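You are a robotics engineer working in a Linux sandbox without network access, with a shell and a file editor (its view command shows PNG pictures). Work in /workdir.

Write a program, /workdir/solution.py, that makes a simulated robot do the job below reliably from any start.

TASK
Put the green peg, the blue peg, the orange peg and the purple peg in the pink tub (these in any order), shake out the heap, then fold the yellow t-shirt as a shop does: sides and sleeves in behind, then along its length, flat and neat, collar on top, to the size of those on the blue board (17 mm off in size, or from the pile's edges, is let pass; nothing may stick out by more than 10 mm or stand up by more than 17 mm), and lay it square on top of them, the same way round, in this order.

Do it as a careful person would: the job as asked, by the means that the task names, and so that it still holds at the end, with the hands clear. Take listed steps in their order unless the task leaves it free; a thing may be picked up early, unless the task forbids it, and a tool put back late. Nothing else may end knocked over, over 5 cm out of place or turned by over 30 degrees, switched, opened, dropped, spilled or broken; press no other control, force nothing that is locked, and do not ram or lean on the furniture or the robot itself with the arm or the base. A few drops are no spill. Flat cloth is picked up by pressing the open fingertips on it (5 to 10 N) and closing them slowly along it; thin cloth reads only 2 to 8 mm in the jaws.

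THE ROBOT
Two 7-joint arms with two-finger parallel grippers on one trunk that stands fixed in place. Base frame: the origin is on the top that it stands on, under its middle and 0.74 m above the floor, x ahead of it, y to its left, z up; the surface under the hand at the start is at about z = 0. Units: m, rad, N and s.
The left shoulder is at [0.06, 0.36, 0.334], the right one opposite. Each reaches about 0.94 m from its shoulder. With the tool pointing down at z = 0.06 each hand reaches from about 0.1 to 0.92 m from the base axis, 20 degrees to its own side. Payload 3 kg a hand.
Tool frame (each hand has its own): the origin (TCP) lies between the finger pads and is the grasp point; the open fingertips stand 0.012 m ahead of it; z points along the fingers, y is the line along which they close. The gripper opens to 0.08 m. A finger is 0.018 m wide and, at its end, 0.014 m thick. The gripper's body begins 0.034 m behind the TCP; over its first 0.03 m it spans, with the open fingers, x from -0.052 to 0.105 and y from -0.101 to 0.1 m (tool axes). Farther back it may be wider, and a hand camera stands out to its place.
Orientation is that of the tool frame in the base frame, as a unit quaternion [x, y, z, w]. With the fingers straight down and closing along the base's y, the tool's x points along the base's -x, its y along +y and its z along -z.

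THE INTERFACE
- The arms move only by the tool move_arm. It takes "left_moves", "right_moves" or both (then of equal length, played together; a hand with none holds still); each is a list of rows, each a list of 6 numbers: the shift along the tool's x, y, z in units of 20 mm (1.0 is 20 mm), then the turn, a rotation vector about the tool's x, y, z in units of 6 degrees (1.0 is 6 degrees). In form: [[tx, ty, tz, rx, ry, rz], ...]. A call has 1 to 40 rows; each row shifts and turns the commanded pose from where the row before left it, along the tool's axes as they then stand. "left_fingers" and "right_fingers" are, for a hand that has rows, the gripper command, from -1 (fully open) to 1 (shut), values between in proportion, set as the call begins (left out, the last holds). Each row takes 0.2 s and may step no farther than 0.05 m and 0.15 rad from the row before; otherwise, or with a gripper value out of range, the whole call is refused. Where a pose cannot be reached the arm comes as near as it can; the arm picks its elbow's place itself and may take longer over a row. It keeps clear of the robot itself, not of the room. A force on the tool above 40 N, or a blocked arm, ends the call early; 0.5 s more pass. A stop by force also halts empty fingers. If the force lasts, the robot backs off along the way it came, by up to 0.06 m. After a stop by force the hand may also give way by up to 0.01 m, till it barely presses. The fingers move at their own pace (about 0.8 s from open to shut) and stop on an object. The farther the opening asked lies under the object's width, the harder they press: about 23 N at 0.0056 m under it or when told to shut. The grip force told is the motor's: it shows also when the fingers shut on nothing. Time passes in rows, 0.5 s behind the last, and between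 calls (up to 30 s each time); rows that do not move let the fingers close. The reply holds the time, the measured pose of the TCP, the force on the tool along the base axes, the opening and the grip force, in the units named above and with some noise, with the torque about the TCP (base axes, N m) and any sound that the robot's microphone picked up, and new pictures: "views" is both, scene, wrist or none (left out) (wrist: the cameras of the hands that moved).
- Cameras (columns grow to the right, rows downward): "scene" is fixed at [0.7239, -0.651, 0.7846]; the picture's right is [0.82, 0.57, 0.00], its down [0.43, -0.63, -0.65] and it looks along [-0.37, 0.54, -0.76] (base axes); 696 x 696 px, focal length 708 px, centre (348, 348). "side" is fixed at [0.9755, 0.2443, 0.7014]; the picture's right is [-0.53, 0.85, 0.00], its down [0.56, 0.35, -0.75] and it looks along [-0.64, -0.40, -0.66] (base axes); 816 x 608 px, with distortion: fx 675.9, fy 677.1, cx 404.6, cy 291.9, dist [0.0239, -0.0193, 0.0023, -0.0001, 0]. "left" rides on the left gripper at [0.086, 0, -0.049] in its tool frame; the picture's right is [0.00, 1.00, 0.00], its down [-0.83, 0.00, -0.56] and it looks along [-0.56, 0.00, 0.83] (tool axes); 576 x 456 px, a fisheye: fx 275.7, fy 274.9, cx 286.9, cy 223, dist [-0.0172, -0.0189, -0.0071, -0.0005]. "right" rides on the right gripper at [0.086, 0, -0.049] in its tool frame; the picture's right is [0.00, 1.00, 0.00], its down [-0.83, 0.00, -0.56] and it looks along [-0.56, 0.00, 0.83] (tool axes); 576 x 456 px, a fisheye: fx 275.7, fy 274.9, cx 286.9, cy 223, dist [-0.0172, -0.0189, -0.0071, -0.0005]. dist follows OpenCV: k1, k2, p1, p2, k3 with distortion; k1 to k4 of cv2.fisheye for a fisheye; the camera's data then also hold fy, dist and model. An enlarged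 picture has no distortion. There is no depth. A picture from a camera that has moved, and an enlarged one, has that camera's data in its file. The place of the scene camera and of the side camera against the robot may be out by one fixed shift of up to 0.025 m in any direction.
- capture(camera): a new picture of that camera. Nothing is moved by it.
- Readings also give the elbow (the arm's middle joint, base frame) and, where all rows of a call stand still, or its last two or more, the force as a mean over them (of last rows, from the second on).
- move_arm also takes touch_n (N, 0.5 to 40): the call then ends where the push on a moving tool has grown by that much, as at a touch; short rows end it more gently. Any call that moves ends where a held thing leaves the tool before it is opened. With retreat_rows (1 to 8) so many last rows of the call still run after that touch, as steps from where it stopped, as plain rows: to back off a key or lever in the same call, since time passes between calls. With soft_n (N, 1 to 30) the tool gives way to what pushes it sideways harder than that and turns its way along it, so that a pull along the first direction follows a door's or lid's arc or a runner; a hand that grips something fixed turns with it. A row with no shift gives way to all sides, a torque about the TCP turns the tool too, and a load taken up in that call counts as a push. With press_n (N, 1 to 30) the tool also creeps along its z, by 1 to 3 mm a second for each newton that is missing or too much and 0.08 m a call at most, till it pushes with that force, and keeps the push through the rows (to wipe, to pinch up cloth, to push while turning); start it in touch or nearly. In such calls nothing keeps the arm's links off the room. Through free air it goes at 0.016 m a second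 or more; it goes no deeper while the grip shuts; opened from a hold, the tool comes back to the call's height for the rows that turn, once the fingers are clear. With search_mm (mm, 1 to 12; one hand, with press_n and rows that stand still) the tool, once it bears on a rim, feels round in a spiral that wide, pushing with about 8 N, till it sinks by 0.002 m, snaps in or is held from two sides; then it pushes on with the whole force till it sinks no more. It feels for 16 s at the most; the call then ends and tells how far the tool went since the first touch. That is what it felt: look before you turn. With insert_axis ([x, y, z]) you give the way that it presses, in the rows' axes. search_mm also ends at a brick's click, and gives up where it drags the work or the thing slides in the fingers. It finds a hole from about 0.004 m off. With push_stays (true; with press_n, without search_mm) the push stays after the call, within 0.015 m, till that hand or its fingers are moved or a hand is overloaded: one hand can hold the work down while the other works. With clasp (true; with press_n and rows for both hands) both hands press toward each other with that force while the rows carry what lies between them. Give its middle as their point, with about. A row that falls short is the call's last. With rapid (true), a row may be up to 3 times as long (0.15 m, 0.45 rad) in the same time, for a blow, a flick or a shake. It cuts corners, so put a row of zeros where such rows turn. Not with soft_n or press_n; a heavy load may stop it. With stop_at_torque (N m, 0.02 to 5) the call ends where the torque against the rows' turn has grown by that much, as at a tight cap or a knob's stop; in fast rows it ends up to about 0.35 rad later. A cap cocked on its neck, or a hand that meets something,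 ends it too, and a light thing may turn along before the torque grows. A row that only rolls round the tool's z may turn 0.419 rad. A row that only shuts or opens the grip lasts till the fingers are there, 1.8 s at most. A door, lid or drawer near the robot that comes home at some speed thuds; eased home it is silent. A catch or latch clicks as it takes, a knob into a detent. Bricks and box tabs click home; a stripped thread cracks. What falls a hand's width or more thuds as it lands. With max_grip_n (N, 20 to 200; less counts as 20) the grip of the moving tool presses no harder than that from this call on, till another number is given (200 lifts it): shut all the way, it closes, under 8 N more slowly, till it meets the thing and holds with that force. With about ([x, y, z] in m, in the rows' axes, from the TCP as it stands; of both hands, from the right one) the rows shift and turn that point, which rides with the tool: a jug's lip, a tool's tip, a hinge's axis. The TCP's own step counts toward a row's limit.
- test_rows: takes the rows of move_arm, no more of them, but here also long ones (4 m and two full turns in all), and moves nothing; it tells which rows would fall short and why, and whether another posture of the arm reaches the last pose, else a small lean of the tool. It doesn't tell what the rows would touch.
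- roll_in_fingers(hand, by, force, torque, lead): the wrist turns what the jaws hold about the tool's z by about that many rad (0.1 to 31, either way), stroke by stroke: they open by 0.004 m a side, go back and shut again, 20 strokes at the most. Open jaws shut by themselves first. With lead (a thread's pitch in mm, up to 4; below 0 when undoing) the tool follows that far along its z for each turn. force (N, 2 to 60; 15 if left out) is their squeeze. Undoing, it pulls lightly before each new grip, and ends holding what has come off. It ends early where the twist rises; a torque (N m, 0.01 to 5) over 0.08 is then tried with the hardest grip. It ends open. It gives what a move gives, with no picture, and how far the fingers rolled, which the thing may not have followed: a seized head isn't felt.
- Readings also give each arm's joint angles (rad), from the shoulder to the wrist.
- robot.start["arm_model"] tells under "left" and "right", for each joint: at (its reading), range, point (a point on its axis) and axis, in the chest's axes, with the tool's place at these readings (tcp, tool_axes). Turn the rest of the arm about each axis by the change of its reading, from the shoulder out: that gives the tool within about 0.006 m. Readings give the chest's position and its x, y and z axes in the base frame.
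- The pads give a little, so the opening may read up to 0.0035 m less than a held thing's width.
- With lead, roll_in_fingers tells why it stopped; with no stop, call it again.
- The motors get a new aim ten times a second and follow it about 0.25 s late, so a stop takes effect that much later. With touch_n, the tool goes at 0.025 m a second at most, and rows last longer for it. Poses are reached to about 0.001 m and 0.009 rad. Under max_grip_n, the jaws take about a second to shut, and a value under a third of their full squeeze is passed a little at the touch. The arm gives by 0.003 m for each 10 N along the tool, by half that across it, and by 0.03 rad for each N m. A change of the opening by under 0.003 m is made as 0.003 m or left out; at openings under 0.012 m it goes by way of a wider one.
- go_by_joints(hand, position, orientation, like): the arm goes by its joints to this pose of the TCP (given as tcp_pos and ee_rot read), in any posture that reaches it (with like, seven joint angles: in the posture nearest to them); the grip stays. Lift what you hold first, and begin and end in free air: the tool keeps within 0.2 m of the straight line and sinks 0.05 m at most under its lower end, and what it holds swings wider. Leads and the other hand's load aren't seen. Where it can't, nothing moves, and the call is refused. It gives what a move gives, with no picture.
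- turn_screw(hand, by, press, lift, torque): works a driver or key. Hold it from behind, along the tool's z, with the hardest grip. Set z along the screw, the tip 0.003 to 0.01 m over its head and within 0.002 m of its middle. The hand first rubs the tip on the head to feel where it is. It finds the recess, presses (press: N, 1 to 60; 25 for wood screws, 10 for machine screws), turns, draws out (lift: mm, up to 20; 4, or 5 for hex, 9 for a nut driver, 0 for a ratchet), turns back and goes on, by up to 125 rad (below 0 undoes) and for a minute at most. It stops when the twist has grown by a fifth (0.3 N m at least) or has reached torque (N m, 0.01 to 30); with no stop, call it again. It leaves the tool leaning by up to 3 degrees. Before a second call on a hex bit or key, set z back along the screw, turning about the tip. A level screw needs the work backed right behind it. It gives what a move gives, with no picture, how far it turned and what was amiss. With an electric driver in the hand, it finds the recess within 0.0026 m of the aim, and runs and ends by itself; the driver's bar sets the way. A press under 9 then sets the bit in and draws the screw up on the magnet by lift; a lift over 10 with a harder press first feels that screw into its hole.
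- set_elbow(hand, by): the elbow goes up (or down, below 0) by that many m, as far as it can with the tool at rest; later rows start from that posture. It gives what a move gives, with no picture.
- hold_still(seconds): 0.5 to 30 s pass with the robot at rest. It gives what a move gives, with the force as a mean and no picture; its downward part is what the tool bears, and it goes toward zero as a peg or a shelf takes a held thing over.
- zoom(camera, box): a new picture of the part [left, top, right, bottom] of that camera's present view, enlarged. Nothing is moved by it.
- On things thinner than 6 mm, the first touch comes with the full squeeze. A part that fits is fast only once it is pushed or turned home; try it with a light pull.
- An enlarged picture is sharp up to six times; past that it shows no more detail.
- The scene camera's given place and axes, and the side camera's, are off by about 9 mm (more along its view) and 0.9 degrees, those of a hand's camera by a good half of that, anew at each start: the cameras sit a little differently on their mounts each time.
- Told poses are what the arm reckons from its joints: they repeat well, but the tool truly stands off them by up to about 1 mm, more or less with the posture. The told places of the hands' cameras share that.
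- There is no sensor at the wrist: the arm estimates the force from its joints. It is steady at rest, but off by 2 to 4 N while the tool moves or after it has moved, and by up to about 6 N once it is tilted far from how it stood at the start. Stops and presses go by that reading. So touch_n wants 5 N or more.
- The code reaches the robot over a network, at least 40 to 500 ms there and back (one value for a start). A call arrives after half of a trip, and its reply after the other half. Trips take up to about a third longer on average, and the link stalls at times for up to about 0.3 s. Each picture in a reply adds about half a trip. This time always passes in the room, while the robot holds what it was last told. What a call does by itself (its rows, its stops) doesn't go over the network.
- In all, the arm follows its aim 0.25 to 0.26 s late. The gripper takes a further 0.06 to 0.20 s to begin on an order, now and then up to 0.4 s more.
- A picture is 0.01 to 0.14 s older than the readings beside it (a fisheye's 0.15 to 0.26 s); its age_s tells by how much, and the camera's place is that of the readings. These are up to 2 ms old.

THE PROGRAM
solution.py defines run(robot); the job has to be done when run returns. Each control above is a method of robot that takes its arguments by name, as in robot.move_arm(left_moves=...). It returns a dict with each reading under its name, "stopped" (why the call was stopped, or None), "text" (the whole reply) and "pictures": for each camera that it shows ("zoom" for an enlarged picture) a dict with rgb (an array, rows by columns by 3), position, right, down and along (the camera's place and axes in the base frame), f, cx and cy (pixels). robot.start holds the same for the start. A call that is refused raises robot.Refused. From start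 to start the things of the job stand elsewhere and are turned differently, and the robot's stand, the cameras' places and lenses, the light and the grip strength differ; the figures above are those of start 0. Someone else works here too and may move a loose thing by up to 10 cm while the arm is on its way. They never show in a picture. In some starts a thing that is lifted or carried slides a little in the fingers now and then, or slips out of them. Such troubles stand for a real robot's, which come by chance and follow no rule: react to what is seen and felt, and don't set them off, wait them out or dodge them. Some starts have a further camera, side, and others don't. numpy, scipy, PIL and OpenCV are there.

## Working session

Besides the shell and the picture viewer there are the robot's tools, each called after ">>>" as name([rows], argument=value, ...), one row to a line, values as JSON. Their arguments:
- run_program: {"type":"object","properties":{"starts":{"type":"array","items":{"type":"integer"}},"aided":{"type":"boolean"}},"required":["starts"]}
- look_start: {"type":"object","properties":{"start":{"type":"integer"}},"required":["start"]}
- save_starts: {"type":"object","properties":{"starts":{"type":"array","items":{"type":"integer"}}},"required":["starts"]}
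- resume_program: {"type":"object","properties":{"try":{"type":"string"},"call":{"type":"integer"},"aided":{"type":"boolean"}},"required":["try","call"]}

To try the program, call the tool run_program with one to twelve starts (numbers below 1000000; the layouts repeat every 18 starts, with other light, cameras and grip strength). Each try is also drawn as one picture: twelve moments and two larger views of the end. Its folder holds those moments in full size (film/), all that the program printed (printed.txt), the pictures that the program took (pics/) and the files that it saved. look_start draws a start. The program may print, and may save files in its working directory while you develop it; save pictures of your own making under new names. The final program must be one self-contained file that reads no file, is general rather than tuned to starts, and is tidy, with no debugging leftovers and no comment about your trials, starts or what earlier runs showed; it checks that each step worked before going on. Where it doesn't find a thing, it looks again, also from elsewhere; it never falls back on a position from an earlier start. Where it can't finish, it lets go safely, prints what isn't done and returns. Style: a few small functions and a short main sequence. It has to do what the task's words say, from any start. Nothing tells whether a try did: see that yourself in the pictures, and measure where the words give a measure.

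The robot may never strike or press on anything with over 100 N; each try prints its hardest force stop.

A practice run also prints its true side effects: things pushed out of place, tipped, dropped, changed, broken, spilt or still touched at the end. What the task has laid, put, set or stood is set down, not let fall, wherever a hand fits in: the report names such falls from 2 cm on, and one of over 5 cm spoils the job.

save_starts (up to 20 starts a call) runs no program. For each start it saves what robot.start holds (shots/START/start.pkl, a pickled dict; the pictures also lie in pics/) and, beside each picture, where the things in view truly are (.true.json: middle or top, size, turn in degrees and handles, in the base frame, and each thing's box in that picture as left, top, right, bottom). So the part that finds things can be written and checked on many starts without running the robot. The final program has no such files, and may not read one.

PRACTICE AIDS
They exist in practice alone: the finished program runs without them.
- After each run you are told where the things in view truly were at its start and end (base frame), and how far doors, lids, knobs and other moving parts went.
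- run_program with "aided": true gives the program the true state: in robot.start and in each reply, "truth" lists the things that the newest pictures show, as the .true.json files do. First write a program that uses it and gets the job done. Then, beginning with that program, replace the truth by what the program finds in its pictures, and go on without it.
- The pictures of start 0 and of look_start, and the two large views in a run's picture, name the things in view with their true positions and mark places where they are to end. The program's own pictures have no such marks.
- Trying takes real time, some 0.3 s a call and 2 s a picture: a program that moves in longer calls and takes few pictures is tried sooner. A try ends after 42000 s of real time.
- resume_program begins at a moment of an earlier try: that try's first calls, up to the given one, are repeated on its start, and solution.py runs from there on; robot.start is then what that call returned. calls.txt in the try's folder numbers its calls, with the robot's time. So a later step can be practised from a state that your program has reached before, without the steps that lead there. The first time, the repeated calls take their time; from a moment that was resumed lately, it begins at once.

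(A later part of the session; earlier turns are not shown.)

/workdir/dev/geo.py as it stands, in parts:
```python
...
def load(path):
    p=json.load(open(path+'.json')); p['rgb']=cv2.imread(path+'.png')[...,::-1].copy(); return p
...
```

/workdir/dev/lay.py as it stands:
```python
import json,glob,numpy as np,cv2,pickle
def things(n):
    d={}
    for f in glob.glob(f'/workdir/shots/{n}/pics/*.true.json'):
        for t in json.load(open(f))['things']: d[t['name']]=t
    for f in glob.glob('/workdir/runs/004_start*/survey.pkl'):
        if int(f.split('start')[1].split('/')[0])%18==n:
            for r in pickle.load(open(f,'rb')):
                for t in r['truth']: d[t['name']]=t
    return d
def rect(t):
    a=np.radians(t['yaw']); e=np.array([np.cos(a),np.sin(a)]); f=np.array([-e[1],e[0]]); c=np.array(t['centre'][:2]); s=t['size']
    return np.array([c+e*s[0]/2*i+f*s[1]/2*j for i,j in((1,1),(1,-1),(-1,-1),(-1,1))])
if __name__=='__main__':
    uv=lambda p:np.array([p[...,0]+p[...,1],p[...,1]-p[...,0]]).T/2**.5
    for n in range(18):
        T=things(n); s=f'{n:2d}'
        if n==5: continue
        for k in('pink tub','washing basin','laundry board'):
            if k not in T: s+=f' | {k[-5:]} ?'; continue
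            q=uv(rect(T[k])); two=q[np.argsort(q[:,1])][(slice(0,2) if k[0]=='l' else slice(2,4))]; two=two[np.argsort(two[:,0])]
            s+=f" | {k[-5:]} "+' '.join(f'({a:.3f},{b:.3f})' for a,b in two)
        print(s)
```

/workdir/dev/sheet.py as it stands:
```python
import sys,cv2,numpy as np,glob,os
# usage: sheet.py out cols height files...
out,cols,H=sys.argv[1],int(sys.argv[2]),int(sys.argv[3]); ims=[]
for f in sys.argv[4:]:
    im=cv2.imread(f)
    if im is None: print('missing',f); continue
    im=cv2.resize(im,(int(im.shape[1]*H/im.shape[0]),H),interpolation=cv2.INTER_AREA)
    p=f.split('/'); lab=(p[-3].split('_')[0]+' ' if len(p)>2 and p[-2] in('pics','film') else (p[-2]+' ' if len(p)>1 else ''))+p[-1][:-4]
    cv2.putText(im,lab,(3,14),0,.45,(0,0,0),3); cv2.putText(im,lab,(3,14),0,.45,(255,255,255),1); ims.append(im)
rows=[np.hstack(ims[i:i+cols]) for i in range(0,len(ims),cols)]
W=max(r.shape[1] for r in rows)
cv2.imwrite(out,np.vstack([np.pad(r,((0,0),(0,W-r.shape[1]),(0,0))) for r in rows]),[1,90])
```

```bash
cd /workdir; for f in dev/lib0.py dev/lib1.py dev/e5.py dev/e7.py dev/cal.py; do echo "#### $f"; cat $f; done
```

```text
#### dev/lib0.py
import numpy as np, time, os, pickle, sys, cv2
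from scipy.spatial.transform import Rotation as Rot, Slerp
A=lambda *v: np.array(v,float)
DOWN=Rot.from_quat([0,1,0,0])
CAM=A(0.086,0,-0.049)
def down(yaw=0,pitch=0,roll=0):
    return Rot.from_euler('z',yaw,degrees=True)*Rot.from_euler('y',pitch,degrees=True)*Rot.from_euler('x',roll,degrees=True)*DOWN
def gapcmd(g): return float(np.clip(1-2*g/0.08,-1,1))
class Bot:
    def __init__(s,robot):
        s.robot=robot; s.r=robot.start; s.t0=time.time(); s.cmd={}
        for h in('left','right'): s.cmd[h]=s.pose(h)
    def pose(s,h): return np.array(s.r[h+'_tcp_pos']),Rot.from_quat(s.r[h+'_ee_rot'])
    def log(s,tag=''):
        r=s.r
        print(f"[{r['time']:.1f}s real {time.time()-s.t0:.0f}] {tag}",r['stopped'] or '',' | '.join(f"{h[0]} {r[h+'_tcp_pos']} F{r[h+'_force']} g{r[h+'_finger_gap']} {r[h+'_grip_force']}" for h in('left','right')),flush=True)
    def play(s,paths,fingers=None,tag='',**kw):
        n=max(len(p) for p in paths.values())
        for i in range(0,n,40):
            a=dict(kw)
            if i+40<n: a.pop('views',None)
            for h,path in paths.items():
                path=path+[path[-1]]*(n-len(path))
                p,R=s.cmd[h]; rows=[]
                for q,S in path[i:i+40]:
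                    rows.append([float(v) for v in (*(R.inv().apply(q-p)/0.02),*((R.inv()*S).as_rotvec()/np.radians(6)))]); p,R=q,S
                a[h+'_moves']=rows; s.cmd[h]=(p,R)
                if fingers and h in fingers: a[h+'_fingers']=gapcmd(fingers[h])
            s.r=s.robot.move_arm(**a)
            err={h:np.round(1000*(s.pose(h)[0]-s.cmd[h][0]),1).tolist() for h in paths}
            s.log(f'{tag} err{err}')
            extra=[l for l in s.r['text'].split('\n') if l.split(':')[0].split('_')[-1] not in('time','pos','rot','force','torque','gap','joint angles','elbow','chest position','chest axes','mean force') and 'joints allow' not in l]
            if extra: print('    ',extra)
            for h in paths: s.cmd[h]=s.pose(h)
            if s.r['stopped']: break
        return s.r
    def line(s,a,b,n):
        d=(a[1].inv()*b[1]).as_rotvec()
        return [(a[0]+(b[0]-a[0])*k/n,a[1]*Rot.from_rotvec(d*k/n)) for k in range(1,n+1)]
    def go(s,*legs,step=0.04,turn=0.14,rest=0,**kw):
        cur=dict(s.cmd); paths={h:[] for l in legs for h in l}
        for l in legs:
            l={h:(np.array(v[0],float),v[1] if v[1] is not None else cur[h][1]) for h,v in l.items()}
            n=max(1,int(np.ceil(max(max(np.linalg.norm(p-cur[h][0])/step,(cur[h][1].inv()*R).magnitude()/turn) for h,(p,R) in l.items()))))
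            for h in paths:
                b=l.get(h,cur[h]); paths[h]+=s.line(cur[h],b,n); cur[h]=b
        for h in paths: paths[h]+=[paths[h][-1]]*rest
        return s.play(paths,**kw)
    def stay(s,hands,n,**kw): return s.play({h:[s.cmd[h]]*n for h in hands},**kw)
    def shirt(s):
        t=[t for t in s.r.get('truth',[]) if t['name']=='yellow t-shirt']
        if t: print('   SHIRT',{k:v for k,v in t[0].items() if k not in('name','box')})
        return t[0] if t else None
    def cap(s,*cams):
        for c in cams:
            z=s.robot.capture(camera=c)
            if 'truth' in z: s.r['truth']=z['truth']
        return z['pictures'][c]
def campose(pos,R): return np.array(pos)-R.apply(CAM),R
def lane(): return int(os.getcwd().split('start')[-1])//18%6
def unit(v): v=np.array(v,float); return v/np.linalg.norm(v)
def ang(v): return np.degrees(np.arctan2(v[1],v[0]))
def P(xy,z): return A(xy[0],xy[1],z)
SH={'left':A(0.06,0.36,0.334),'right':A(0.06,-0.36,0.334)}
def wrap(a): return (a+180)%360-180
def reach(h,p,R):
    z=R.apply([0,0,1]); f=p-0.207*z-SH[h]; r=unit([f[0],f[1],0]); r=unit(r-z*(r@z))
    d=np.linalg.norm(f-0.088*r); x=R.apply([-1,0,0]); rel=wrap(ang(x)-ang(f)-(-47 if h=='left' else 45))
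    return d,rel
def yaw_for(h,xy,close_dir,prefer=None):
    y=ang(close_dir)-90; mid=ang(np.array(xy[:2])-SH[h][:2])+(-47 if h=='left' else 45)
    if prefer is not None:
        c=[v for v in (y,y+180) if abs(wrap(v-mid))<150]
        return min(c,key=lambda v:abs(wrap(v-prefer)))
    return min((y,y+180),key=lambda v:abs(wrap(v-mid)))
def dirv(a): return A(np.cos(np.radians(a)),np.sin(np.radians(a)))
def UV(u,v): return A(u-v,u+v)/np.sqrt(2)
def _go(s,*legs,step=0.049,turn=0.148,rest=0,**kw):
    cur=dict(s.cmd); paths={h:[] for l in legs for h in l}
    for l in legs:
        l={h:(np.array(v[0],float),v[1] if v[1] is not None else cur[h][1]) for h,v in l.items()}
        for n in range(1,200):
            seg={h:_line(h,cur[h],l.get(h,cur[h]),n) for h in paths}
            if all(np.linalg.norm(b[0]-a[0])<=step and (a[1].inv()*b[1]).magnitude()<=turn for h in paths for a,b in zip([cur[h]]+seg[h],seg[h])): break
        for h in paths: paths[h]+=seg[h]; cur[h]=seg[h][-1]
    for h in paths: paths[h]+=[paths[h][-1]]*rest
    return s.play(paths,**kw)
def _line(h,a,b,n):
    def eul(p,R):
        e=(R*DOWN.inv()).as_euler('ZYX',degrees=True); mid=ang(p-SH[h])+(-47 if h=='left' else 45); e[0]=mid+wrap(e[0]-mid); return e
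    e0,e1=eul(*a),eul(*b)
    return [(a[0]+(b[0]-a[0])*k/n,down(*(e0+(e1-e0)*k/n))) for k in range(1,n+1)]
Bot.go=_go
def pegs_by_truth(b):
    T={t['name']:t for t in b.robot.start['truth']}; tub=T['pink tub']; h='right'
    for i,n in enumerate(('green','blue','orange','purple')):
        t=T[n+' peg']; c=A(*t['centre'][:2]); R=down(yaw_for(h,c,dirv(t['yaw']+90)))
        b.go({h:(P(b.cmd[h][0],0.12),None)},{h:(P(c,0.12),R)},{h:(P(c,0.05),R)},{h:(P(c,0.017),R)},fingers={h:0.04},tag='peg')
        d=dirv(tub['yaw']+45+90*(i//2)); q=A(*tub['centre'][:2])+d*0.018*(1,-1)[i%2]; S=down(yaw_for(h,q,d))
        b.play({h:[b.cmd[h]]},fingers={h:0},tag='shut')
        b.go({h:(P(c,0.11),R)},{h:(P(q,0.11),S)},{h:(P(q,0.06),S)},{h:(P(q,0.029 if i<2 else 0.041),S)},tag='carry')
        b.play({h:[b.cmd[h]]},fingers={h:b.r[h+'_finger_gap']+0.008},tag='open',views='wrist' if i in(1,3) else 'none')
    b.go({h:(P(q,0.12),S)})
def pinch(b,pts,gap,z=0.0135,over=0.1,views='none',**kw):
    """pts: hand -> (xy,R)"""
    leg=lambda zz:{h:(P(q,zz),R) for h,(q,R) in pts.items()}
    b.go(leg(over),leg(0.035),leg(z+0.005),leg(z),fingers={h:gap for h in pts},tag='down')
    b.play({h:[b.cmd[h]] for h in pts},fingers={h:0 for h in pts},tag='shut',views=views,**kw)
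def letgo(b,hands,gap=0.06,up=0.1):
    b.play({h:[b.cmd[h]]+[(b.cmd[h][0]+[0,0,z],b.cmd[h][1]) for z in np.arange(0.025,up+0.001,0.025)] for h in hands},fingers={h:gap for h in hands},tag='letgo')
#### dev/lib1.py
def eased(h,p,R):
    """tilt just enough to bring the wrist into its range"""
    r=unit([*(p-SH[h])[:2],0]); ax=np.cross([0,0,1],r)
    for a in sorted(range(-50,51,2),key=abs):
        S=Rot.from_rotvec(ax*np.radians(a))*R
        if 0.225<reach(h,p,S)[0]<0.685: return S
    return R
_line0=_line
def _line(h,a,b,n):
    return [(p,eased(h,p,R) if p[2]>0.06 else R) for p,R in _line0(h,a,b,n)]
def best(h,pts):
    """pts: [(xy,yaw)]; 0 or 180"""
    return min((0,180),key=lambda o:max(abs(reach(h,P(q,0.1),down(y+o))[1]) for q,y in pts))
def pairs(stops,off):
    """stops: [(M,th,w)] -> function giving both poses"""
    o={h:off+best(h,[(M+s*dirv(th)*w/2,th+off) for M,th,w in stops]) for h,s in(('left',1),('right',-1))}
    print('offsets',o)
    return lambda M,th,z,w:{h:(P(M+s*dirv(th)*w/2,z),down(th+o[h])) for h,s in(('left',1),('right',-1))}
def shake(b,d):
    base=dict(b.cmd); d=P(d,0)
    seq=[d*0.05+[0,0,0.04],-d*0.04,d*0.05+[0,0,0.04],-d*0.03,d*0,d*0]
    b.play({h:[(base[h][0]+o,base[h][1]) for o in seq] for h in base},rapid=True,tag='shake')
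def look(b,c,z=0.56):
    b.go({'left':(P(b.cmd['left'][0],0.2),None),'right':(P(b.cmd['right'][0],0.2),None)},{'left':campose(P(c+[0.0,0.05],z),down(-45,26)),'right':((0.35,-0.55,0.3),down(30))},rest=1,views='both',tag='look')
    t=b.shirt(); b.robot.zoom(camera='left',box=[150,70,420,300])
    return t
#### dev/e5.py
def shake(b,d):
    base=dict(b.cmd); d=P(d,0)
    seq=[d*0.06+[0,0,0.05],-d*0.05,d*0.06+[0,0,0.05],-d*0.05,d*0.04+[0,0,0.05],d*0,d*0,d*0]
    b.play({h:[(base[h][0]+o,base[h][1]) for o in seq] for h in base},rapid=True,tag='shake')
def look(b,c,zoom=True):
    b.go({'left':campose(P(c+[0.0,0.05],0.56),down(-30,26)),'right':((0.42,-0.45,0.3),down(30))},rest=1,views='both',tag='look'); 
    t=b.shirt()
    if zoom: b.robot.zoom(camera='left',box=[130,70,440,330])
    return t
def run(robot):
    b=Bot(robot); k=lane(); print('lane',k)
    b.go({'left':((0.42,0.3,0.35),down(-60))})
    pegs_by_truth(b)
    gap=(0.08,0.05,0.06)[k%3]; kw={'max_grip_n':25} if k%2 else {}
    g=A(0.358,-0.507); pinch(b,{'right':(g,down(0))},gap,over=0.16,**kw)
    E=A(0.37,-0.25)
    b.go({'right':(P(g,0.06),None)},{'right':(P((g+E)/2+[-0.01,0],0.12),down(-45))},{'right':(P(E+[0,-0.03],0.06),down(-70))},{'right':(P(E,0.025),None)},tag='pull')
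    letgo(b,['right'],up=0.1)
    b.go({'right':campose((0.42,-0.42,0.42),down(30,20))},rest=1,views='wrist'); t=b.shirt()
    c=np.array(t['own_corners'][3][:2]); f=c+A(0.0,0.012)
    pinch(b,{'right':(f,down(yaw_for('right',f,dirv(75)))),'left':(E,down(-70))},gap,over=0.16,views='wrist',**kw)
    u=dirv(45); v=dirv(135); sg=1 if k<3 else -1; v0,v1=(-0.49,-0.17) if sg>0 else (-0.16,-0.50)
    def both(vv,z,w,R=(None,None),uu=0.32): return {'left':(P(UV(uu+w/2,vv),z),R[0]),'right':(P(UV(uu-w/2,vv),z),R[1])}
    b.go({'left':(P(E,0.2),None),'right':(P(f,0.2),None)},{'left':(P(E+[0.03,0.1],0.45),None),'right':(P(f+[-0.08,0.08],0.45),None)},both(-0.36,0.47,0.36,(down(-135),down(45))),views='both',tag='lift'); b.shirt()
    b.go(both(-0.36,0.47,0.52),touch_n=5,step=0.01,views='both',tag='stretch'); b.shirt()
    w=min(0.46,np.linalg.norm(b.cmd['left'][0]-b.cmd['right'][0])-0.015); print('span',np.linalg.norm(b.cmd['left'][0]-b.cmd['right'][0]))
    b.go(both(-0.36,0.45,w)); shake(b,v); b.shirt(); b.cap('side')
    b.go(both(v0,0.37,w),both(v0+(v1-v0)*0.2,0.29,w),both(v1,0.035,w),step=0.04,tag='lay'); b.shirt()
    letgo(b,['left','right'],0.08,0.125)
    look(b,UV(0.29,-0.33)); b.cap('side')
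    b.r=robot.hold_still(seconds=3); b.log('still')
#### dev/e7.py
def run(robot):
    out=sys.stdout; sys.stdout=open('log.txt','w'); t0=time.time()
    b=Bot(robot); k=lane(); b.cap('left'); t=b.shirt()
    c=[A(*p[:2]) for p in t['own_corners']]; M=(c[0]+c[1])/2; th=ang(c[1]-c[0]); ax=dirv(th+90); w=np.linalg.norm(c[1]-c[0])-0.03
    off=0 if k==0 else -90; kw={'max_grip_n':25}; gap=0.045; M2=UV(0.2,-0.39)
    pr=pairs([(M,th,w),(M2,8,w)],off)
    pinch(b,pr(M+ax*0.013,th,0,w),gap,over=0.12,views='wrist',**kw)
    b.go(pr(M+ax*0.1,th,0.25,w-0.01),pr(UV(0.28,-0.27),th-20,0.5,w-0.01),tag='lift',views='scene'); b.shirt()
    th=8; d=dirv(th+90)
    b.go(pr(M2+d*0.16,th,0.48,w-0.01),pr(M2+d*0.13,th,0.16,w-0.01),pr(M2,th,0.022,w-0.01),tag='put')
    letgo(b,['left','right'],0.05,0.1)
    pr=pairs([(M2,188,w),(UV(0.43,-0.33),135,w),(UV(0,-0.33),135,w)],off)
    b.go({'left':(P(UV(0.38,-0.15),0.15),None),'right':(P(UV(0.07,-0.5),0.15),None)},{'left':(P(UV(0.2,-0.12),0.17),pr(M2,188,0,w)['left'][1]),'right':(P(UV(0.2,-0.58),0.17),pr(M2,188,0,w)['right'][1])},views='both',tag='swap'); t=b.shirt()
    c=[A(*p[:2]) for p in t['own_corners']]; M=(c[0]+c[1])/2; th=ang(c[0]-c[1])%360; ax=dirv(th-90); w1=np.linalg.norm(c[1]-c[0])-0.025
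    pinch(b,pr(M+ax*0.013,th,0,w1),gap,over=0.15,views='wrist',**kw)
    b.go(pr(M+ax*0.1,th-10,0.25,w-0.01),pr(UV(0.2,-0.33),135,0.52,w-0.01),tag='lift',views='scene'); b.shirt()
    shake(b,dirv(45))
    b.go(pr(UV(-0.04,-0.33),135,0.52,w-0.005),step=0.03,rest=2,views='both'); b.shirt()
    b.go(pr(UV(0.43,-0.33),135,0.03,w-0.005),pr(UV(0.44,-0.33),135,0.02,w-0.005),step=0.04,tag='lay')
    letgo(b,['left','right'],0.05,0.05)
    t=look(b,UV(0.22,-0.33)); print('flat',t,time.time()-t0,file=out)
    for side in (1,-1):
        c=[A(*p[:2]) for p in t['own_corners']]
        if side==1:
            M=(c[0]+c[1])/2; ax=unit(A(*t['neck'][:2])-M); e=A(ax[1],-ax[0])
        hem=max(c[:2],key=lambda q:side*(q@e)); cuff=max(c[2:],key=lambda q:side*(q@e))
        yaw=ang(e)+off
        g={'left':hem-side*e*0.013+ax*0.013,'right':cuff-side*e*0.022-ax*0.02}
        R={h:down(yaw+best(h,[(g[h],yaw)])) for h in g}
        pinch(b,{h:(g[h],R[h]) for h in g},gap,over=0.12,views='wrist',**kw)
        r={h:side*((g[h]-M)@e)-0.09 for h in g}
        b.go(*[{h:(P(g[h]-side*e*r[h]*(1-np.cos(a)),0.0135+0.01*a/np.pi+0.75*r[h]*np.sin(a)),R[h]) for h in g} for a in np.linspace(0,np.pi,11)[1:]],tag='fold',views='scene')
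        letgo(b,['left','right'],0.04,0.05)
        t=look(b,UV(0.22,-0.33)); print('side',t['own_corners'],t['top_z'],time.time()-t0,file=out)
#### dev/cal.py
import sys,pickle,time,numpy as np,cv2,itertools
sys.path.insert(0,'dev'); from geo import *
from scipy.spatial.transform import Rotation as Rot
S=pickle.load(open('runs/004_start21/survey.pkl','rb')); outs=[]
for r in S:
  for h in('left','right'):
    im=ortho(r['pictures'][h],0.05,0.85,-0.5,0.5,0.002).astype('f4')
    g=np.log(im.sum(2)+20); g=cv2.GaussianBlur(g,(0,0),1.5)-cv2.GaussianBlur(g,(0,0),8)
    outs.append(np.clip(128+g*2500,0,255).astype('u1'))
cv2.imwrite('dev/v/a.jpg',np.vstack([np.hstack(outs[:2]),np.hstack(outs[2:])]))
```

```bash
cd /workdir; python3 - <<'E'
import pickle,numpy as np
S=pickle.load(open('runs/010_start108/survey.pkl','rb'))
r=S[0]; print(r.keys()); print(r['text'][:1500]); 
for k,v in r['pictures']['left'].items(): print(k, v if k!='rgb' else v.shape)
for t in r['truth']: print(t)
s=pickle.load(open('shots/0/start.pkl','rb')); print(s.keys())
for c,p in s['pictures'].items(): print(c,{k:(v if k!='rgb' else v.shape) for k,v in p.items()})
E
```

```text
dict_keys(['stopped', 'text', 'time', 'left_tcp_pos', 'left_ee_rot', 'left_force', 'left_mean force', 'left_torque', 'left_finger_gap', 'left_grip_force', 'left_joint angles', 'left_elbow', 'right_tcp_pos', 'right_ee_rot', 'right_force', 'right_mean force', 'right_torque', 'right_finger_gap', 'right_grip_force', 'right_joint angles', 'right_elbow', "left joints allow a turn about the tool's z of", "right joints allow a turn about the tool's z of", 'chest position', 'chest axes', 'truth', 'pictures'])
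time: 2.9
left_tcp_pos: [0.4265, 0.2197, 0.6271]
left_ee_rot: [0.001, 0.988, 0.0, -0.156]
left_force: [-0.4, -0.3, -0.2]
left_mean force: [-1.0, 0.46, 0.07]
left_torque: [0.01, 0.12, -0.18]
left_finger_gap: 0.08
left_grip_force: 0.0
left_joint angles: [0.333, -0.18, -0.026, 1.457, 0.11, 2.161, 0.354]
left_elbow: [0.0839, 0.3542, 0.66]
right_tcp_pos: [0.4261, -0.3002, 0.6266]
right_ee_rot: [0.002, 0.988, -0.001, -0.155]
right_force: [1.5, 0.3, -0.3]
right_mean force: [1.13, 0.69, 0.06]
right_torque: [0.05, 0.21, -0.07]
right_finger_gap: 0.08
right_grip_force: 0.2
right_joint angles: [-0.014, -0.239, 0.117, 1.515, 0.068, 2.173, 0.129]
right_elbow: [0.065, -0.35, 0.6599]
left joints allow a turn about the tool's z of: [4.014, -1.745]
right joints allow a turn about the tool's z of: [1.92, -3.84]
chest position: [0.0001, 0.0, 0.3339]
chest axes: [[1.0, 0.0, 0.0], [0.0, 1.0, 0.0], [0.0, 0.0, 1.0]]
position [0.3602 0.221  0.7008]
right [ 5.0e-04  1.0e+00 -2.1e-03]
down [9.601e-01 1.000e-04 2.798e-01]
along [ 0.2798 -0.0021 -0.9601]
f 275.7
cx 286.9
cy 223.0
fy 274.9
dist [-0.0172 -0.0189 -0.0071 -0.0005]
model fisheye
age_s 0.233
rgb (456, 576, 3)
{'name': 'green peg', 'centre': [0.622, 0.008, 0.009], 'size': [0.068, 0.018, 0.017], 'yaw': 157.0, 'tilt': 0, 'foot_top_z': [0.0, 0.017]}
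{'name': 'tub', 'top': [0.553, -0.319, 0.004], 'size': [0.104, 0.104], 'yaw': 114.0}
{'name': 'blue peg', 'centre': [0.556, 0.096, 0.009], 'size': [0.068, 0.018, 0.017], 'yaw': 135.0, 'tilt': 0, 'foot_top_z': [0.0, 0.017]}
{'name': 'orange peg', 'centre': [0.479, 0.177, 0.009], 'size': [0.068, 0.018, 0.017], 'yaw': 149.0, 'tilt': 0, 'foot_top_z': [0.0, 0.017]}
{'name': 'purple peg', 'centre': [0.545, -0.037, 0.009], 'size': [0.068, 0.018, 0.017], 'yaw': -84.0, 'tilt': 0, 'foot_top_z': [0.0, 0.017]}
{'name': 'yellow t-shirt', 'centre': [0.464, -0.528, 0.032], 'corners': [[0.573, -0.501, 0.004], [0.35, -0.468, 0.009], [0.359, -0.559, 0.002], [0.582, -0.558, 0.003]], 'top_z': 0.111, 'own_corners': [[0.522, -0.473, 0.001], [0.471, -0.526, 0.001], [0.362, -0.484, 0.001], [0.555, -0.551, 0.001]], 'lies_open': 0.21, 'neck': [0.385, -0.565, 0.005]}
dict_keys(['stopped', 'text', 'time', 'left_tcp_pos', 'left_ee_rot', 'left_force', 'left_torque', 'left_finger_gap', 'left_grip_force', 'left_joint angles', 'left_elbow', 'right_tcp_pos', 'right_ee_rot', 'right_force', 'right_torque', 'right_finger_gap', 'right_grip_force', 'right_joint angles', 'right_elbow', 'chest position', 'chest axes', 'pictures', 'arm_model'])
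scene {'position': array([ 0.7239, -0.651 ,  0.7846]), 'right': array([0.8248, 0.5655, 0.    ]), 'down': array([ 0.43  , -0.6272, -0.6494]), 'along': array([-0.3672,  0.5356, -0.7605]), 'f': 708.5, 'cx': 348.0, 'cy': 348.0, 'age_s': 0.03, 'rgb': (696, 696, 3)}
right {'position': array([ 0.3057, -0.3477,  0.3459]), 'right': array([-0.001,  1.   , -0.001]), 'down': array([0.8258, 0.0014, 0.564 ]), 'along': array([ 5.640e-01, -3.000e-04, -8.258e-01]), 'f': 275.7, 'cx': 286.9, 'cy': 223.0, 'fy': 274.9, 'dist': array([-0.0172, -0.0189, -0.0071, -0.0005]), 'model': 'fisheye', 'age_s': 0.196, 'rgb': (456, 576, 3)}
left {'position': array([0.4879, 0.0309, 0.3227]), 'right': array([-1.6e-03,  1.0e+00, -3.0e-04]), 'down': array([0.826 , 0.0015, 0.5636]), 'along': array([ 5.636e-01,  7.000e-04, -8.260e-01]), 'f': 275.7, 'cx': 286.9, 'cy': 223.0, 'fy': 274.9, 'dist': array([-0.0172, -0.0189, -0.0071, -0.0005]), 'model': 'fisheye', 'age_s': 0.167, 'rgb': (456, 576, 3)}
side {'position': array([0.9755, 0.2443, 0.7014]), 'right': array([-0.5306,  0.8476,  0.    ]), 'down': array([ 0.5571,  0.3487, -0.7537]), 'along': array([-0.6389, -0.3999, -0.6572]), 'f': 675.9, 'cx': 404.6, 'cy': 291.9, 'fy': 677.1, 'dist': array([ 0.0239, -0.0193,  0.0023, -0.0001,  0.    ]), 'model': 'radial', 'age_s': 0.053, 'rgb': (608, 816, 3)}
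```

View /workdir/start0/pics/000_scene.png

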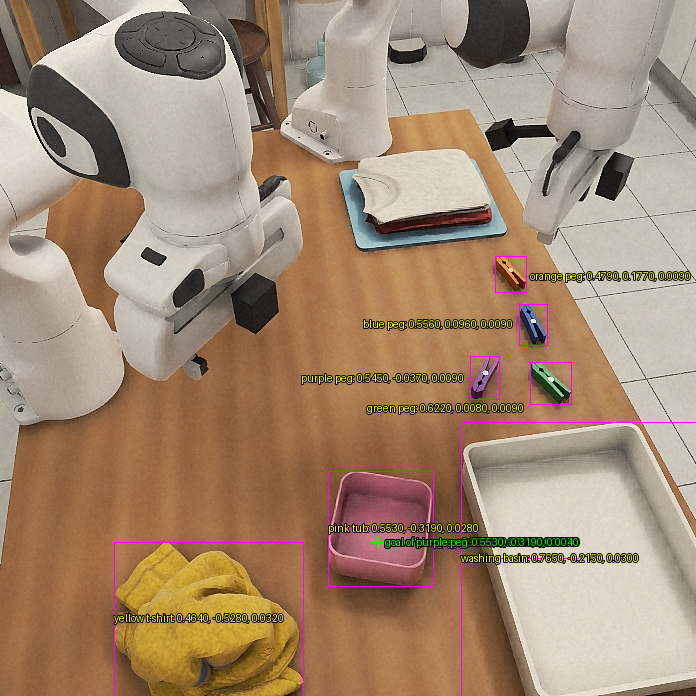

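```bash
cd /workdir; ls runs/008_start0 runs/008_start0/pics | head -120; cat runs/008_start0/calls.txt | cut -c1-160 | tail -50; python3 dev/sheet.py dev/v/a.jpg 3 520 runs/008_start0/pics/0{70,77,83}_zoom.png
```

```text
runs/008_start0:
calls.txt
film
film.png
log.txt
pics
printed.txt
solution.py

runs/008_start0/pics:
054_left.json
054_left.png
057_left.json
057_left.png
057_right.json
057_right.png
058_scene.json
058_scene.png
061_left.json
061_left.png
061_right.json
061_right.png
061_scene.json
061_scene.png
063_left.json
063_left.png
063_right.json
063_right.png
064_scene.json
064_scene.png
066_left.json
066_left.png
066_right.json
066_right.png
066_scene.json
066_scene.png
069_left.json
069_left.png
069_right.json
069_right.png
069_scene.json
069_scene.png
070_zoom.json
070_zoom.png
072_left.json
072_left.png
072_right.json
072_right.png
074_scene.json
074_scene.png
076_left.json
076_left.png
076_right.json
076_right.png
076_scene.json
076_scene.png
077_zoom.json
077_zoom.png
079_left.json
079_left.png
079_right.json
079_right.png
080_scene.json
080_scene.png
082_left.json
082_left.png
082_right.json
082_right.png
082_scene.json
082_scene.png
083_zoom.json
083_zoom.png
15 45.4 s move_arm
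16 50.0 s move_arm
17 51.8 s move_arm
18 53.1 s move_arm
19 56.2 s move_arm
20 59.3 s move_arm
21 62.5 s move_arm
22 64.9 s move_arm
23 68.6 s move_arm
24 73.0 s move_arm
25 78.8 s move_arm
26 84.1 s move_arm
27 86.4 s move_arm
28 88.0 s move_arm
29 90.5 s move_arm
30 90.9 s capture
31 95.5 s move_arm
32 98.1 s move_arm
33 101.9 s move_arm
34 102.8 s zoom
35 103.3 s capture
36 107.3 s hold_still
37 107.6 s capture
38 113.5 s move_arm
39 119.3 s move_arm
40 123.9 s move_arm
41 127.8 s move_arm
42 130.2 s move_arm
43 136.9 s move_arm
44 140.3 s move_arm
45 142.2 s move_arm
46 146.0 s move_arm
47 148.3 s move_arm
48 151.2 s move_arm
49 156.3 s move_arm
50 158.4 s move_arm
51 162.6 s move_arm
52 163.5 s zoom
53 169.1 s move_arm
54 174.9 s move_arm
55 178.1 s move_arm
56 185.9 s move_arm
57 190.9 s move_arm
58 191.8 s zoom
59 196.2 s move_arm
60 199.0 s move_arm
61 202.2 s move_arm
62 206.2 s move_arm
63 210.5 s move_arm
64 211.4 s zoom
```

View /workdir/dev/v/a.jpg

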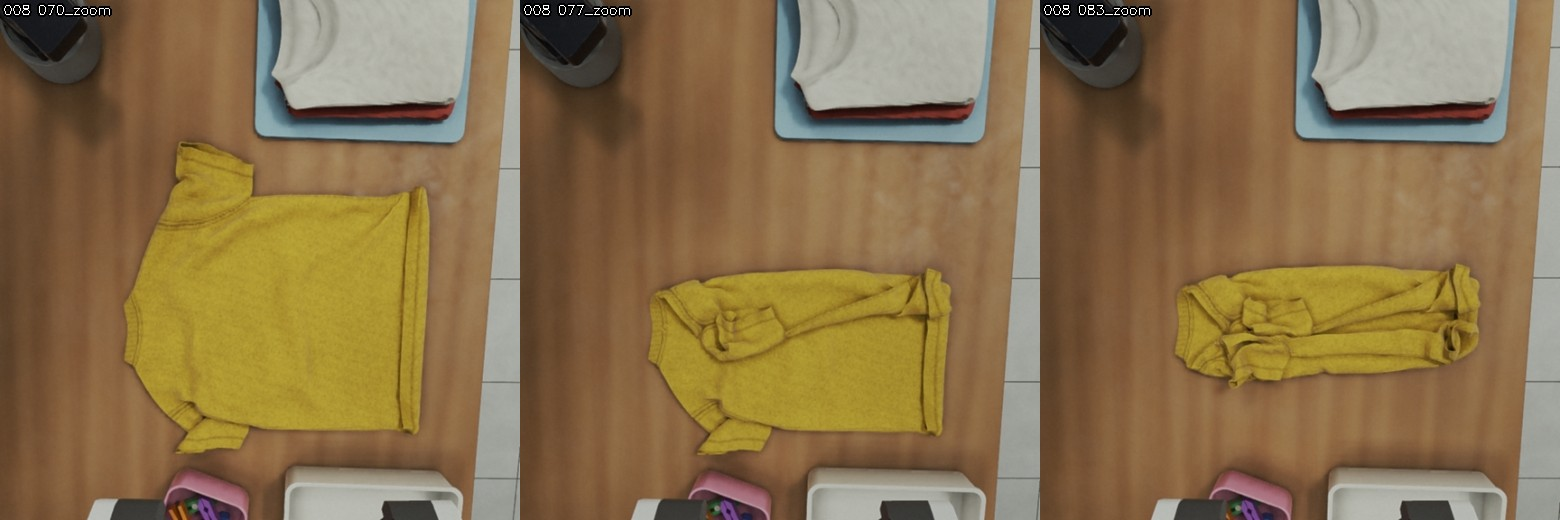

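```bash
cd /workdir
python3 - <<'E'
import sys; sys.path.insert(0,'dev')
from lay import *
for n in range(18):
    T=things(n); 
    if 'laundry board' not in T: print(n,list(T)); continue
    b=T['laundry board']; s=f"{n} board {b['centre'][:2]} {b['yaw']}"
    for k in T:
        if k.startswith('folded'):
            a=np.radians(b['yaw']); d=np.array(T[k]['centre'][:2])-b['centre'][:2]
            s+=f" | {k[7:10]} {np.round(1000*np.array([d@[np.cos(a),np.sin(a)],d@[-np.sin(a),np.cos(a)]]))} {T[k]['yaw']-b['yaw']} {T[k]['size']} {T[k]['foot_top_z']}"
    print(s)
print(T['folded white t-shirt'])
E
cat runs/008_start0/pics/069_left.json; cat runs/008_start0/pics/070_zoom.json; cat runs/008_start0/log.txt | tail -22 | cut -c1-420
```

```text
0 board [0.266, 0.258] 133.0 | whi [3. 3.] 2.0 [0.189, 0.229, 0.021] [0.029, 0.05] | red [1. 1.] -1.0 [0.189, 0.229, 0.021] [0.006, 0.03]
1 ['green peg', 'tub', 'blue peg', 'orange peg', 'purple peg', 'yellow t-shirt', 'pink tub', 'washing basin']
2 ['green peg', 'tub', 'blue peg', 'orange peg', 'purple peg', 'yellow t-shirt', 'pink tub']
3 board [0.172, 0.154] 118.0 | whi [3. 3.] 1.0 [0.189, 0.229, 0.021] [0.029, 0.05] | red [0. 0.] -2.0 [0.189, 0.229, 0.021] [0.006, 0.03]
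4 board [0.178, 0.135] 120.0 | whi [3. 3.] 1.0 [0.189, 0.229, 0.021] [0.029, 0.05] | red [1. 0.] -1.0 [0.189, 0.229, 0.021] [0.006, 0.03]
5 ['green peg', 'tub', 'blue peg', 'orange peg', 'purple peg', 'yellow t-shirt', 'washing basin', 'pink tub']
6 ['green peg', 'tub', 'blue peg', 'orange peg', 'purple peg', 'yellow t-shirt', 'pink tub', 'washing basin', 'folded white t-shirt', 'folded red t-shirt']
7 ['green peg', 'tub', 'blue peg', 'orange peg', 'purple peg', 'yellow t-shirt', 'pink tub', 'folded white t-shirt']
8 board [0.174, 0.151] 116.0 | whi [3. 3.] 1.0 [0.189, 0.229, 0.021] [0.029, 0.05] | red [-1. -0.] -2.0 [0.189, 0.229, 0.021] [0.006, 0.03]
9 ['green peg', 'tub', 'blue peg', 'orange peg', 'purple peg', 'yellow t-shirt', 'pink tub', 'washing basin']
10 ['green peg', 'tub', 'blue peg', 'orange peg', 'purple peg', 'yellow t-shirt', 'pink tub']
11 board [0.218, 0.205] 160.0 | whi [3. 3.] 1.0 [0.189, 0.229, 0.021] [0.029, 0.05] | red [ 2. -0.] -2.0 [0.189, 0.229, 0.021] [0.006, 0.03]
12 board [0.237, 0.199] 131.0 | whi [3. 4.] 2.0 [0.189, 0.229, 0.021] [0.029, 0.05] | red [3. 2.] -1.0 [0.189, 0.229, 0.021] [0.006, 0.03]
13 board [0.241, 0.234] 160.0 | whi [3. 2.] 1.0 [0.189, 0.229, 0.021] [0.029, 0.05] | red [ 2. -0.] -2.0 [0.189, 0.229, 0.021] [0.006, 0.03]
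14 ['green peg', 'tub', 'blue peg', 'orange peg', 'purple peg', 'yellow t-shirt', 'pink tub', 'washing basin']
15 ['green peg', 'tub', 'blue peg', 'orange peg', 'purple peg', 'yellow t-shirt', 'pink tub']
16 ['green peg', 'tub', 'blue peg', 'orange peg', 'purple peg', 'yellow t-shirt', 'pink tub', 'folded white t-shirt']
17 board [0.206, 0.199] 112.0 | whi [3. 3.] 2.0 [0.189, 0.229, 0.021] [0.029, 0.05] | red [-3. -2.] -1.0 [0.189, 0.229, 0.021] [0.006, 0.03]
{'name': 'folded white t-shirt', 'centre': [0.202, 0.201, 0.039], 'size': [0.189, 0.229, 0.021], 'yaw': 114.0, 'tilt': 0, 'foot_top_z': [0.029, 0.05]}
{"position": [0.3909, -0.0291, 0.5606], "right": [0.7025, 0.7117, 0.0028], "down": [0.7039, -0.6953, 0.1454], "along": [0.1054, -0.1001, -0.9894], "f": 275.7, "cx": 286.9, "cy": 223.0, "fy": 274.9, "dist": [-0.0172, -0.0189, -0.0071, -0.0005], "model": "fisheye", "age_s": 0.161}{"position": [0.391, -0.0287, 0.5606], "right": [0.7023, 0.7119, 0.0021], "down": [0.7041, -0.6951, 0.1455], "along": [0.1051, -0.1006, -0.9894], "f": 463.9, "cx": 292.9, "cy": 378.3, "age_s": 0.18}[169.1s real 853] down err{'left': [-0.5, -0.4, 2.4], 'right': [-3.4, 0.4, 1.7]}  l [0.4326, 0.1692, 0.0159] F[-1.1, -0.7, 7.1] g0.0451 0.0 | r [0.2183, 0.0077, 0.0152] F[-0.2, -0.7, 4.3] g0.0451 0.0
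     ['stops so far: 1, the hardest at 60 N']
[174.9s real 982] shut err{'left': [0.4, -0.3, 0.1], 'right': [0.5, -0.5, -0.3]}  l [0.433, 0.1689, 0.016] F[-0.3, -0.2, 9.8] g0.0068 7.0 | r [0.2188, 0.0072, 0.0149] F[1.4, 0.6, 4.7] g0.0043 23.2
     ['stops so far: 1, the hardest at 60 N']
[178.1s real 1058] fold err{'left': [-0.6, 0.2, -0.8], 'right': [0.2, 0.7, -0.1]}  l [0.5116, 0.0992, 0.0227] F[1.1, 0.6, 6.8] g0.0061 6.0 | r [0.3753, -0.1287, 0.0234] F[-0.9, 0.9, 1.6] g0.0043 23.3
     ['stops so far: 1, the hardest at 60 N']
[185.9s real 1240] letgo err{'left': [0.7, 0.7, -2.3], 'right': [-0.6, 0.1, -0.5]}  l [0.5123, 0.0999, 0.0704] F[1.1, -1.1, -1.6] g0.0401 0.1 | r [0.3747, -0.1286, 0.0729] F[-1.8, -0.3, 0.6] g0.0401 0.0
     ['stops so far: 1, the hardest at 60 N']
[190.9s real 1271] look err{'left': [0.6, 0.1, -0.3], 'right': [0.1, 0.6, 0.0]}  l [0.429, -0.0671, 0.478] F[-1.1, -0.1, 0.4] g0.0401 0.1 | r [0.3501, -0.5494, 0.3] F[1.0, -1.5, 2.5] g0.0401 0.0
     ['stops so far: 1, the hardest at 60 N']
   SHIRT {'centre': [0.457, -0.075, 0.009], 'corners': [[0.672, -0.02, 0.017], [0.537, 0.121, 0.003], [0.271, -0.164, 0.006], [0.461, -0.273, 0.02]], 'top_z': 0.039, 'own_corners': [[0.495, 0.109, 0.031], [0.656, -0.032, 0.008], [0.465, -0.262, 0.019], [0.355, -0.125, 0.029]], 'lies_open': 0.55, 'neck': [0.296, -0.193, 0.002]}
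[196.2s real 1302] down err{'left': [0.7, 0.2, 3.1], 'right': [-1.4, 1.3, 3.2]}  l [0.6383, -0.0329, 0.0166] F[-1.1, 0.4, 5.7] g0.0451 0.1 | r [0.4605, -0.2311, 0.0167] F[-2.1, -0.7, 10.3] g0.0449 0.1
     ['stops so far: 1, the hardest at 60 N']
[199.0s real 1373] shut err{'left': [-0.7, -0.3, 0.1], 'right': [0.8, 1.5, 0.6]}  l [0.6376, -0.0332, 0.0167] F[-0.6, -1.9, 5.6] g0.0048 14.1 | r [0.4613, -0.2296, 0.0173] F[1.4, 3.7, 10.7] g0.0065 11.7
     ['stops so far: 1, the hardest at 60 N']
[202.2s real 1461] fold err{'left': [0.1, 0.3, -1.0], 'right': [-0.3, -1.8, -1.3]}  l [0.5563, 0.0399, 0.0225] F[-1.4, -1.2, 2.9] g0.0043 22.6 | r [0.3779, -0.1596, 0.0222] F[2.6, 3.1, 9.3] g0.0046 23.4
     ['stops so far: 1, the hardest at 60 N']
[206.2s real 1569] letgo err{'left': [0.2, 0.4, -1.1], 'right': [-0.4, -0.5, -3.0]}  l [0.5565, 0.0403, 0.0714] F[0.5, 0.4, -1.9] g0.0401 0.0 | r [0.3775, -0.1601, 0.0692] F[-1.9, -1.4, -0.5] g0.0396 0.0
     ['stops so far: 1, the hardest at 60 N']
[210.5s real 1593] look err{'left': [0.6, 0.8, 0.4], 'right': [-0.9, -1.6, -1.9]}  l [0.429, -0.0664, 0.4787] F[0.3, 1.2, -1.1] g0.0401 0.1 | r [0.3491, -0.5516, 0.2981] F[-0.7, -0.3, -0.6] g0.0396 0.1
     ['stops so far: 1, the hardest at 60 N']
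   SHIRT {'centre': [0.441, -0.049, 0.012], 'corners': [[0.601, 0.069, 0.009], [0.54, 0.131, 0.002], [0.272, -0.153, 0.006], [0.351, -0.22, 0.012]], 'top_z': 0.063, 'own_corners': [[0.498, 0.119, 0.031], [0.569, 0.038, 0.04], [0.407, -0.176, 0.05], [0.346, -0.102, 0.028]], 'lies_open': 0.37, 'neck': [0.296, -0.183, 0.002]}
```

```bash
cd /workdir; cat > dev/lab0.py <<'E'
import sys,pickle,numpy as np,cv2,glob
sys.path.insert(0,'dev'); from geo import *
def chroma(rgb,s=0.8):
    L=np.log(cv2.GaussianBlur(rgb.astype('f4'),(0,0),s)+8); return -np.diff(L,axis=2)
outs=[]
for f in sorted(glob.glob('runs/010_start*/survey.pkl')):
    S=pickle.load(open(f,'rb')); row=[]
    for h in('left','right'):
        ab=np.vstack([chroma(r['pictures'][h]['rgb'])[20:290:3,60:-60:3].reshape(-1,2) for r in S]); w=ab[(ab[:,0]>0.15)&(ab[:,1]>0.15)&(abs(ab[:,0]-ab[:,1])<0.3)]
        t=np.median(w,0); g=ab[(np.abs(ab)<0.13).all(1)]
        per=[]
        for r in S:
            q=chroma(r['pictures'][h]['rgb'])[20:290:3,60:-60:3].reshape(-1,2); q=q[(q[:,0]>0.15)&(q[:,1]>0.15)&(abs(q[:,0]-q[:,1])<0.3)]; per.append(np.median(q,0).round(2).tolist())
        print(f[9:17],h,t.round(3),np.median(g,0).round(3),per)
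E
python3 dev/lab0.py
```

```text
start108 left [0.28  0.346] [-0.021  0.019] [[0.2800000011920929, 0.3499999940395355], [0.2800000011920929, 0.3400000035762787], [0.2800000011920929, 0.3400000035762787], [0.2800000011920929, 0.3499999940395355], [0.2800000011920929, 0.3499999940395355]]
start108 right [0.291 0.344] [-0.019  0.024] [[0.28999999165534973, 0.3499999940395355], [0.30000001192092896, 0.3499999940395355], [0.2800000011920929, 0.3400000035762787], [0.2800000011920929, 0.3400000035762787], [0.30000001192092896, 0.3400000035762787]]
start109 left [0.307 0.392] [-0.021  0.041] [[0.3100000023841858, 0.4000000059604645], [0.3100000023841858, 0.38999998569488525], [0.3100000023841858, 0.3799999952316284], [0.3100000023841858, 0.38999998569488525], [0.30000001192092896, 0.38999998569488525]]
start109 right [0.359 0.4  ] [0.034 0.061] [[0.3499999940395355, 0.4000000059604645], [0.3700000047683716, 0.4099999964237213], [0.3499999940395355, 0.38999998569488525], [0.3499999940395355, 0.4000000059604645], [0.3700000047683716, 0.4000000059604645]]
start110 left [0.277 0.273] [-0.029 -0.038] [[0.2800000011920929, 0.2800000011920929], [0.2800000011920929, 0.27000001072883606], [0.27000001072883606, 0.25999999046325684], [0.2800000011920929, 0.27000001072883606], [0.2800000011920929, 0.27000001072883606]]
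start110 right [0.268 0.288] [-0.043 -0.024] [[0.27000001072883606, 0.28999999165534973], [0.2800000011920929, 0.30000001192092896], [0.25, 0.2800000011920929], [0.25999999046325684, 0.2800000011920929], [0.2800000011920929, 0.2800000011920929]]
start111 left [0.311 0.384] [-0.005  0.044] [[0.3199999928474426, 0.38999998569488525], [0.3100000023841858, 0.3799999952316284], [0.30000001192092896, 0.3799999952316284], [0.3100000023841858, 0.38999998569488525], [0.3100000023841858, 0.3799999952316284]]
start111 right [0.269 0.34 ] [-0.047  0.02 ] [[0.27000001072883606, 0.3400000035762787], [0.2800000011920929, 0.3499999940395355], [0.27000001072883606, 0.3400000035762787], [0.25, 0.33000001311302185], [0.27000001072883606, 0.3400000035762787]]
start112 left [0.313 0.364] [-0.013  0.013] [[0.3100000023841858, 0.3700000047683716], [0.3199999928474426, 0.3700000047683716], [0.3100000023841858, 0.3499999940395355], [0.30000001192092896, 0.36000001430511475], [0.3199999928474426, 0.36000001430511475]]
start112 right [0.331 0.464] [0.006 0.107] [[0.3400000035762787, 0.4699999988079071], [0.33000001311302185, 0.4699999988079071], [0.3199999928474426, 0.44999998807907104], [0.3199999928474426, 0.46000000834465027], [0.3400000035762787, 0.46000000834465027]]
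start113 left [0.277 0.352] [-0.015  0.016] [[0.2800000011920929, 0.3499999940395355], [0.27000001072883606, 0.3499999940395355], [0.2800000011920929, 0.36000001430511475], [0.28999999165534973, 0.3499999940395355], [0.27000001072883606, 0.3400000035762787]]
start113 right [0.314 0.345] [0.002 0.02 ] [[0.3100000023841858, 0.3499999940395355], [0.3199999928474426, 0.3400000035762787], [0.30000001192092896, 0.3499999940395355], [0.3100000023841858, 0.3400000035762787], [0.3199999928474426, 0.3400000035762787]]
start114 left [0.238 0.329] [-0.047 -0.001] [[0.23999999463558197, 0.3400000035762787], [0.25, 0.3199999928474426], [0.23000000417232513, 0.3199999928474426], [0.23999999463558197, 0.33000001311302185], [0.23000000417232513, 0.33000001311302185]]
start114 right [0.253 0.329] [-0.043  0.006] [[0.25, 0.33000001311302185], [0.25999999046325684, 0.3400000035762787], [0.23999999463558197, 0.3199999928474426], [0.23999999463558197, 0.3199999928474426], [0.25999999046325684, 0.3199999928474426]]
start115 left [0.24 0.31] [-0.048 -0.012] [[0.23999999463558197, 0.3199999928474426], [0.23999999463558197, 0.3100000023841858], [0.23999999463558197, 0.30000001192092896], [0.23999999463558197, 0.3100000023841858], [0.23999999463558197, 0.3100000023841858]]
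start115 right [0.193 0.259] [-0.1   -0.065] [[0.1899999976158142, 0.25999999046325684], [0.1899999976158142, 0.27000001072883606], [0.18000000715255737, 0.25], [0.1899999976158142, 0.25], [0.20000000298023224, 0.25]]
start116 left [0.319 0.351] [0.017 0.023] [[0.33000001311302185, 0.3499999940395355], [0.33000001311302185, 0.3499999940395355], [0.3100000023841858, 0.3400000035762787], [0.30000001192092896, 0.36000001430511475], [0.3199999928474426, 0.3499999940395355]]
start116 right [0.296 0.34 ] [-0.016  0.023] [[0.30000001192092896, 0.3400000035762787], [0.30000001192092896, 0.3499999940395355], [0.27000001072883606, 0.3400000035762787], [0.27000001072883606, 0.3400000035762787], [0.3100000023841858, 0.33000001311302185]]
start117 left [0.296 0.319] [-0.015  0.006] [[0.30000001192092896, 0.33000001311302185], [0.30000001192092896, 0.3100000023841858], [0.28999999165534973, 0.3199999928474426], [0.28999999165534973, 0.33000001311302185], [0.28999999165534973, 0.3199999928474426]]
start117 right [0.321 0.311] [0.006 0.002] [[0.3199999928474426, 0.3100000023841858], [0.33000001311302185, 0.3199999928474426], [0.3199999928474426, 0.30000001192092896], [0.3100000023841858, 0.3100000023841858], [0.3199999928474426, 0.3100000023841858]]
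start119 left [0.277 0.343] [-0.025  0.015] [[0.2800000011920929, 0.3499999940395355], [0.2800000011920929, 0.3400000035762787], [0.27000001072883606, 0.3400000035762787], [0.2800000011920929, 0.3400000035762787], [0.2800000011920929, 0.3400000035762787]]
start119 right [0.201 0.289] [-0.112 -0.034] [[0.20000000298023224, 0.28999999165534973], [0.20999999344348907, 0.30000001192092896], [0.1899999976158142, 0.28999999165534973], [0.1899999976158142, 0.2800000011920929], [0.20999999344348907, 0.2800000011920929]]
start120 left [0.3   0.367] [-0.016  0.036] [[0.30000001192092896, 0.3799999952316284], [0.30000001192092896, 0.36000001430511475], [0.28999999165534973, 0.3499999940395355], [0.30000001192092896, 0.3700000047683716], [0.30000001192092896, 0.3700000047683716]]
start120 right [0.242 0.333] [-0.074 -0.   ] [[0.23999999463558197, 0.33000001311302185], [0.23999999463558197, 0.3400000035762787], [0.23999999463558197, 0.33000001311302185], [0.23999999463558197, 0.33000001311302185], [0.25, 0.33000001311302185]]
```

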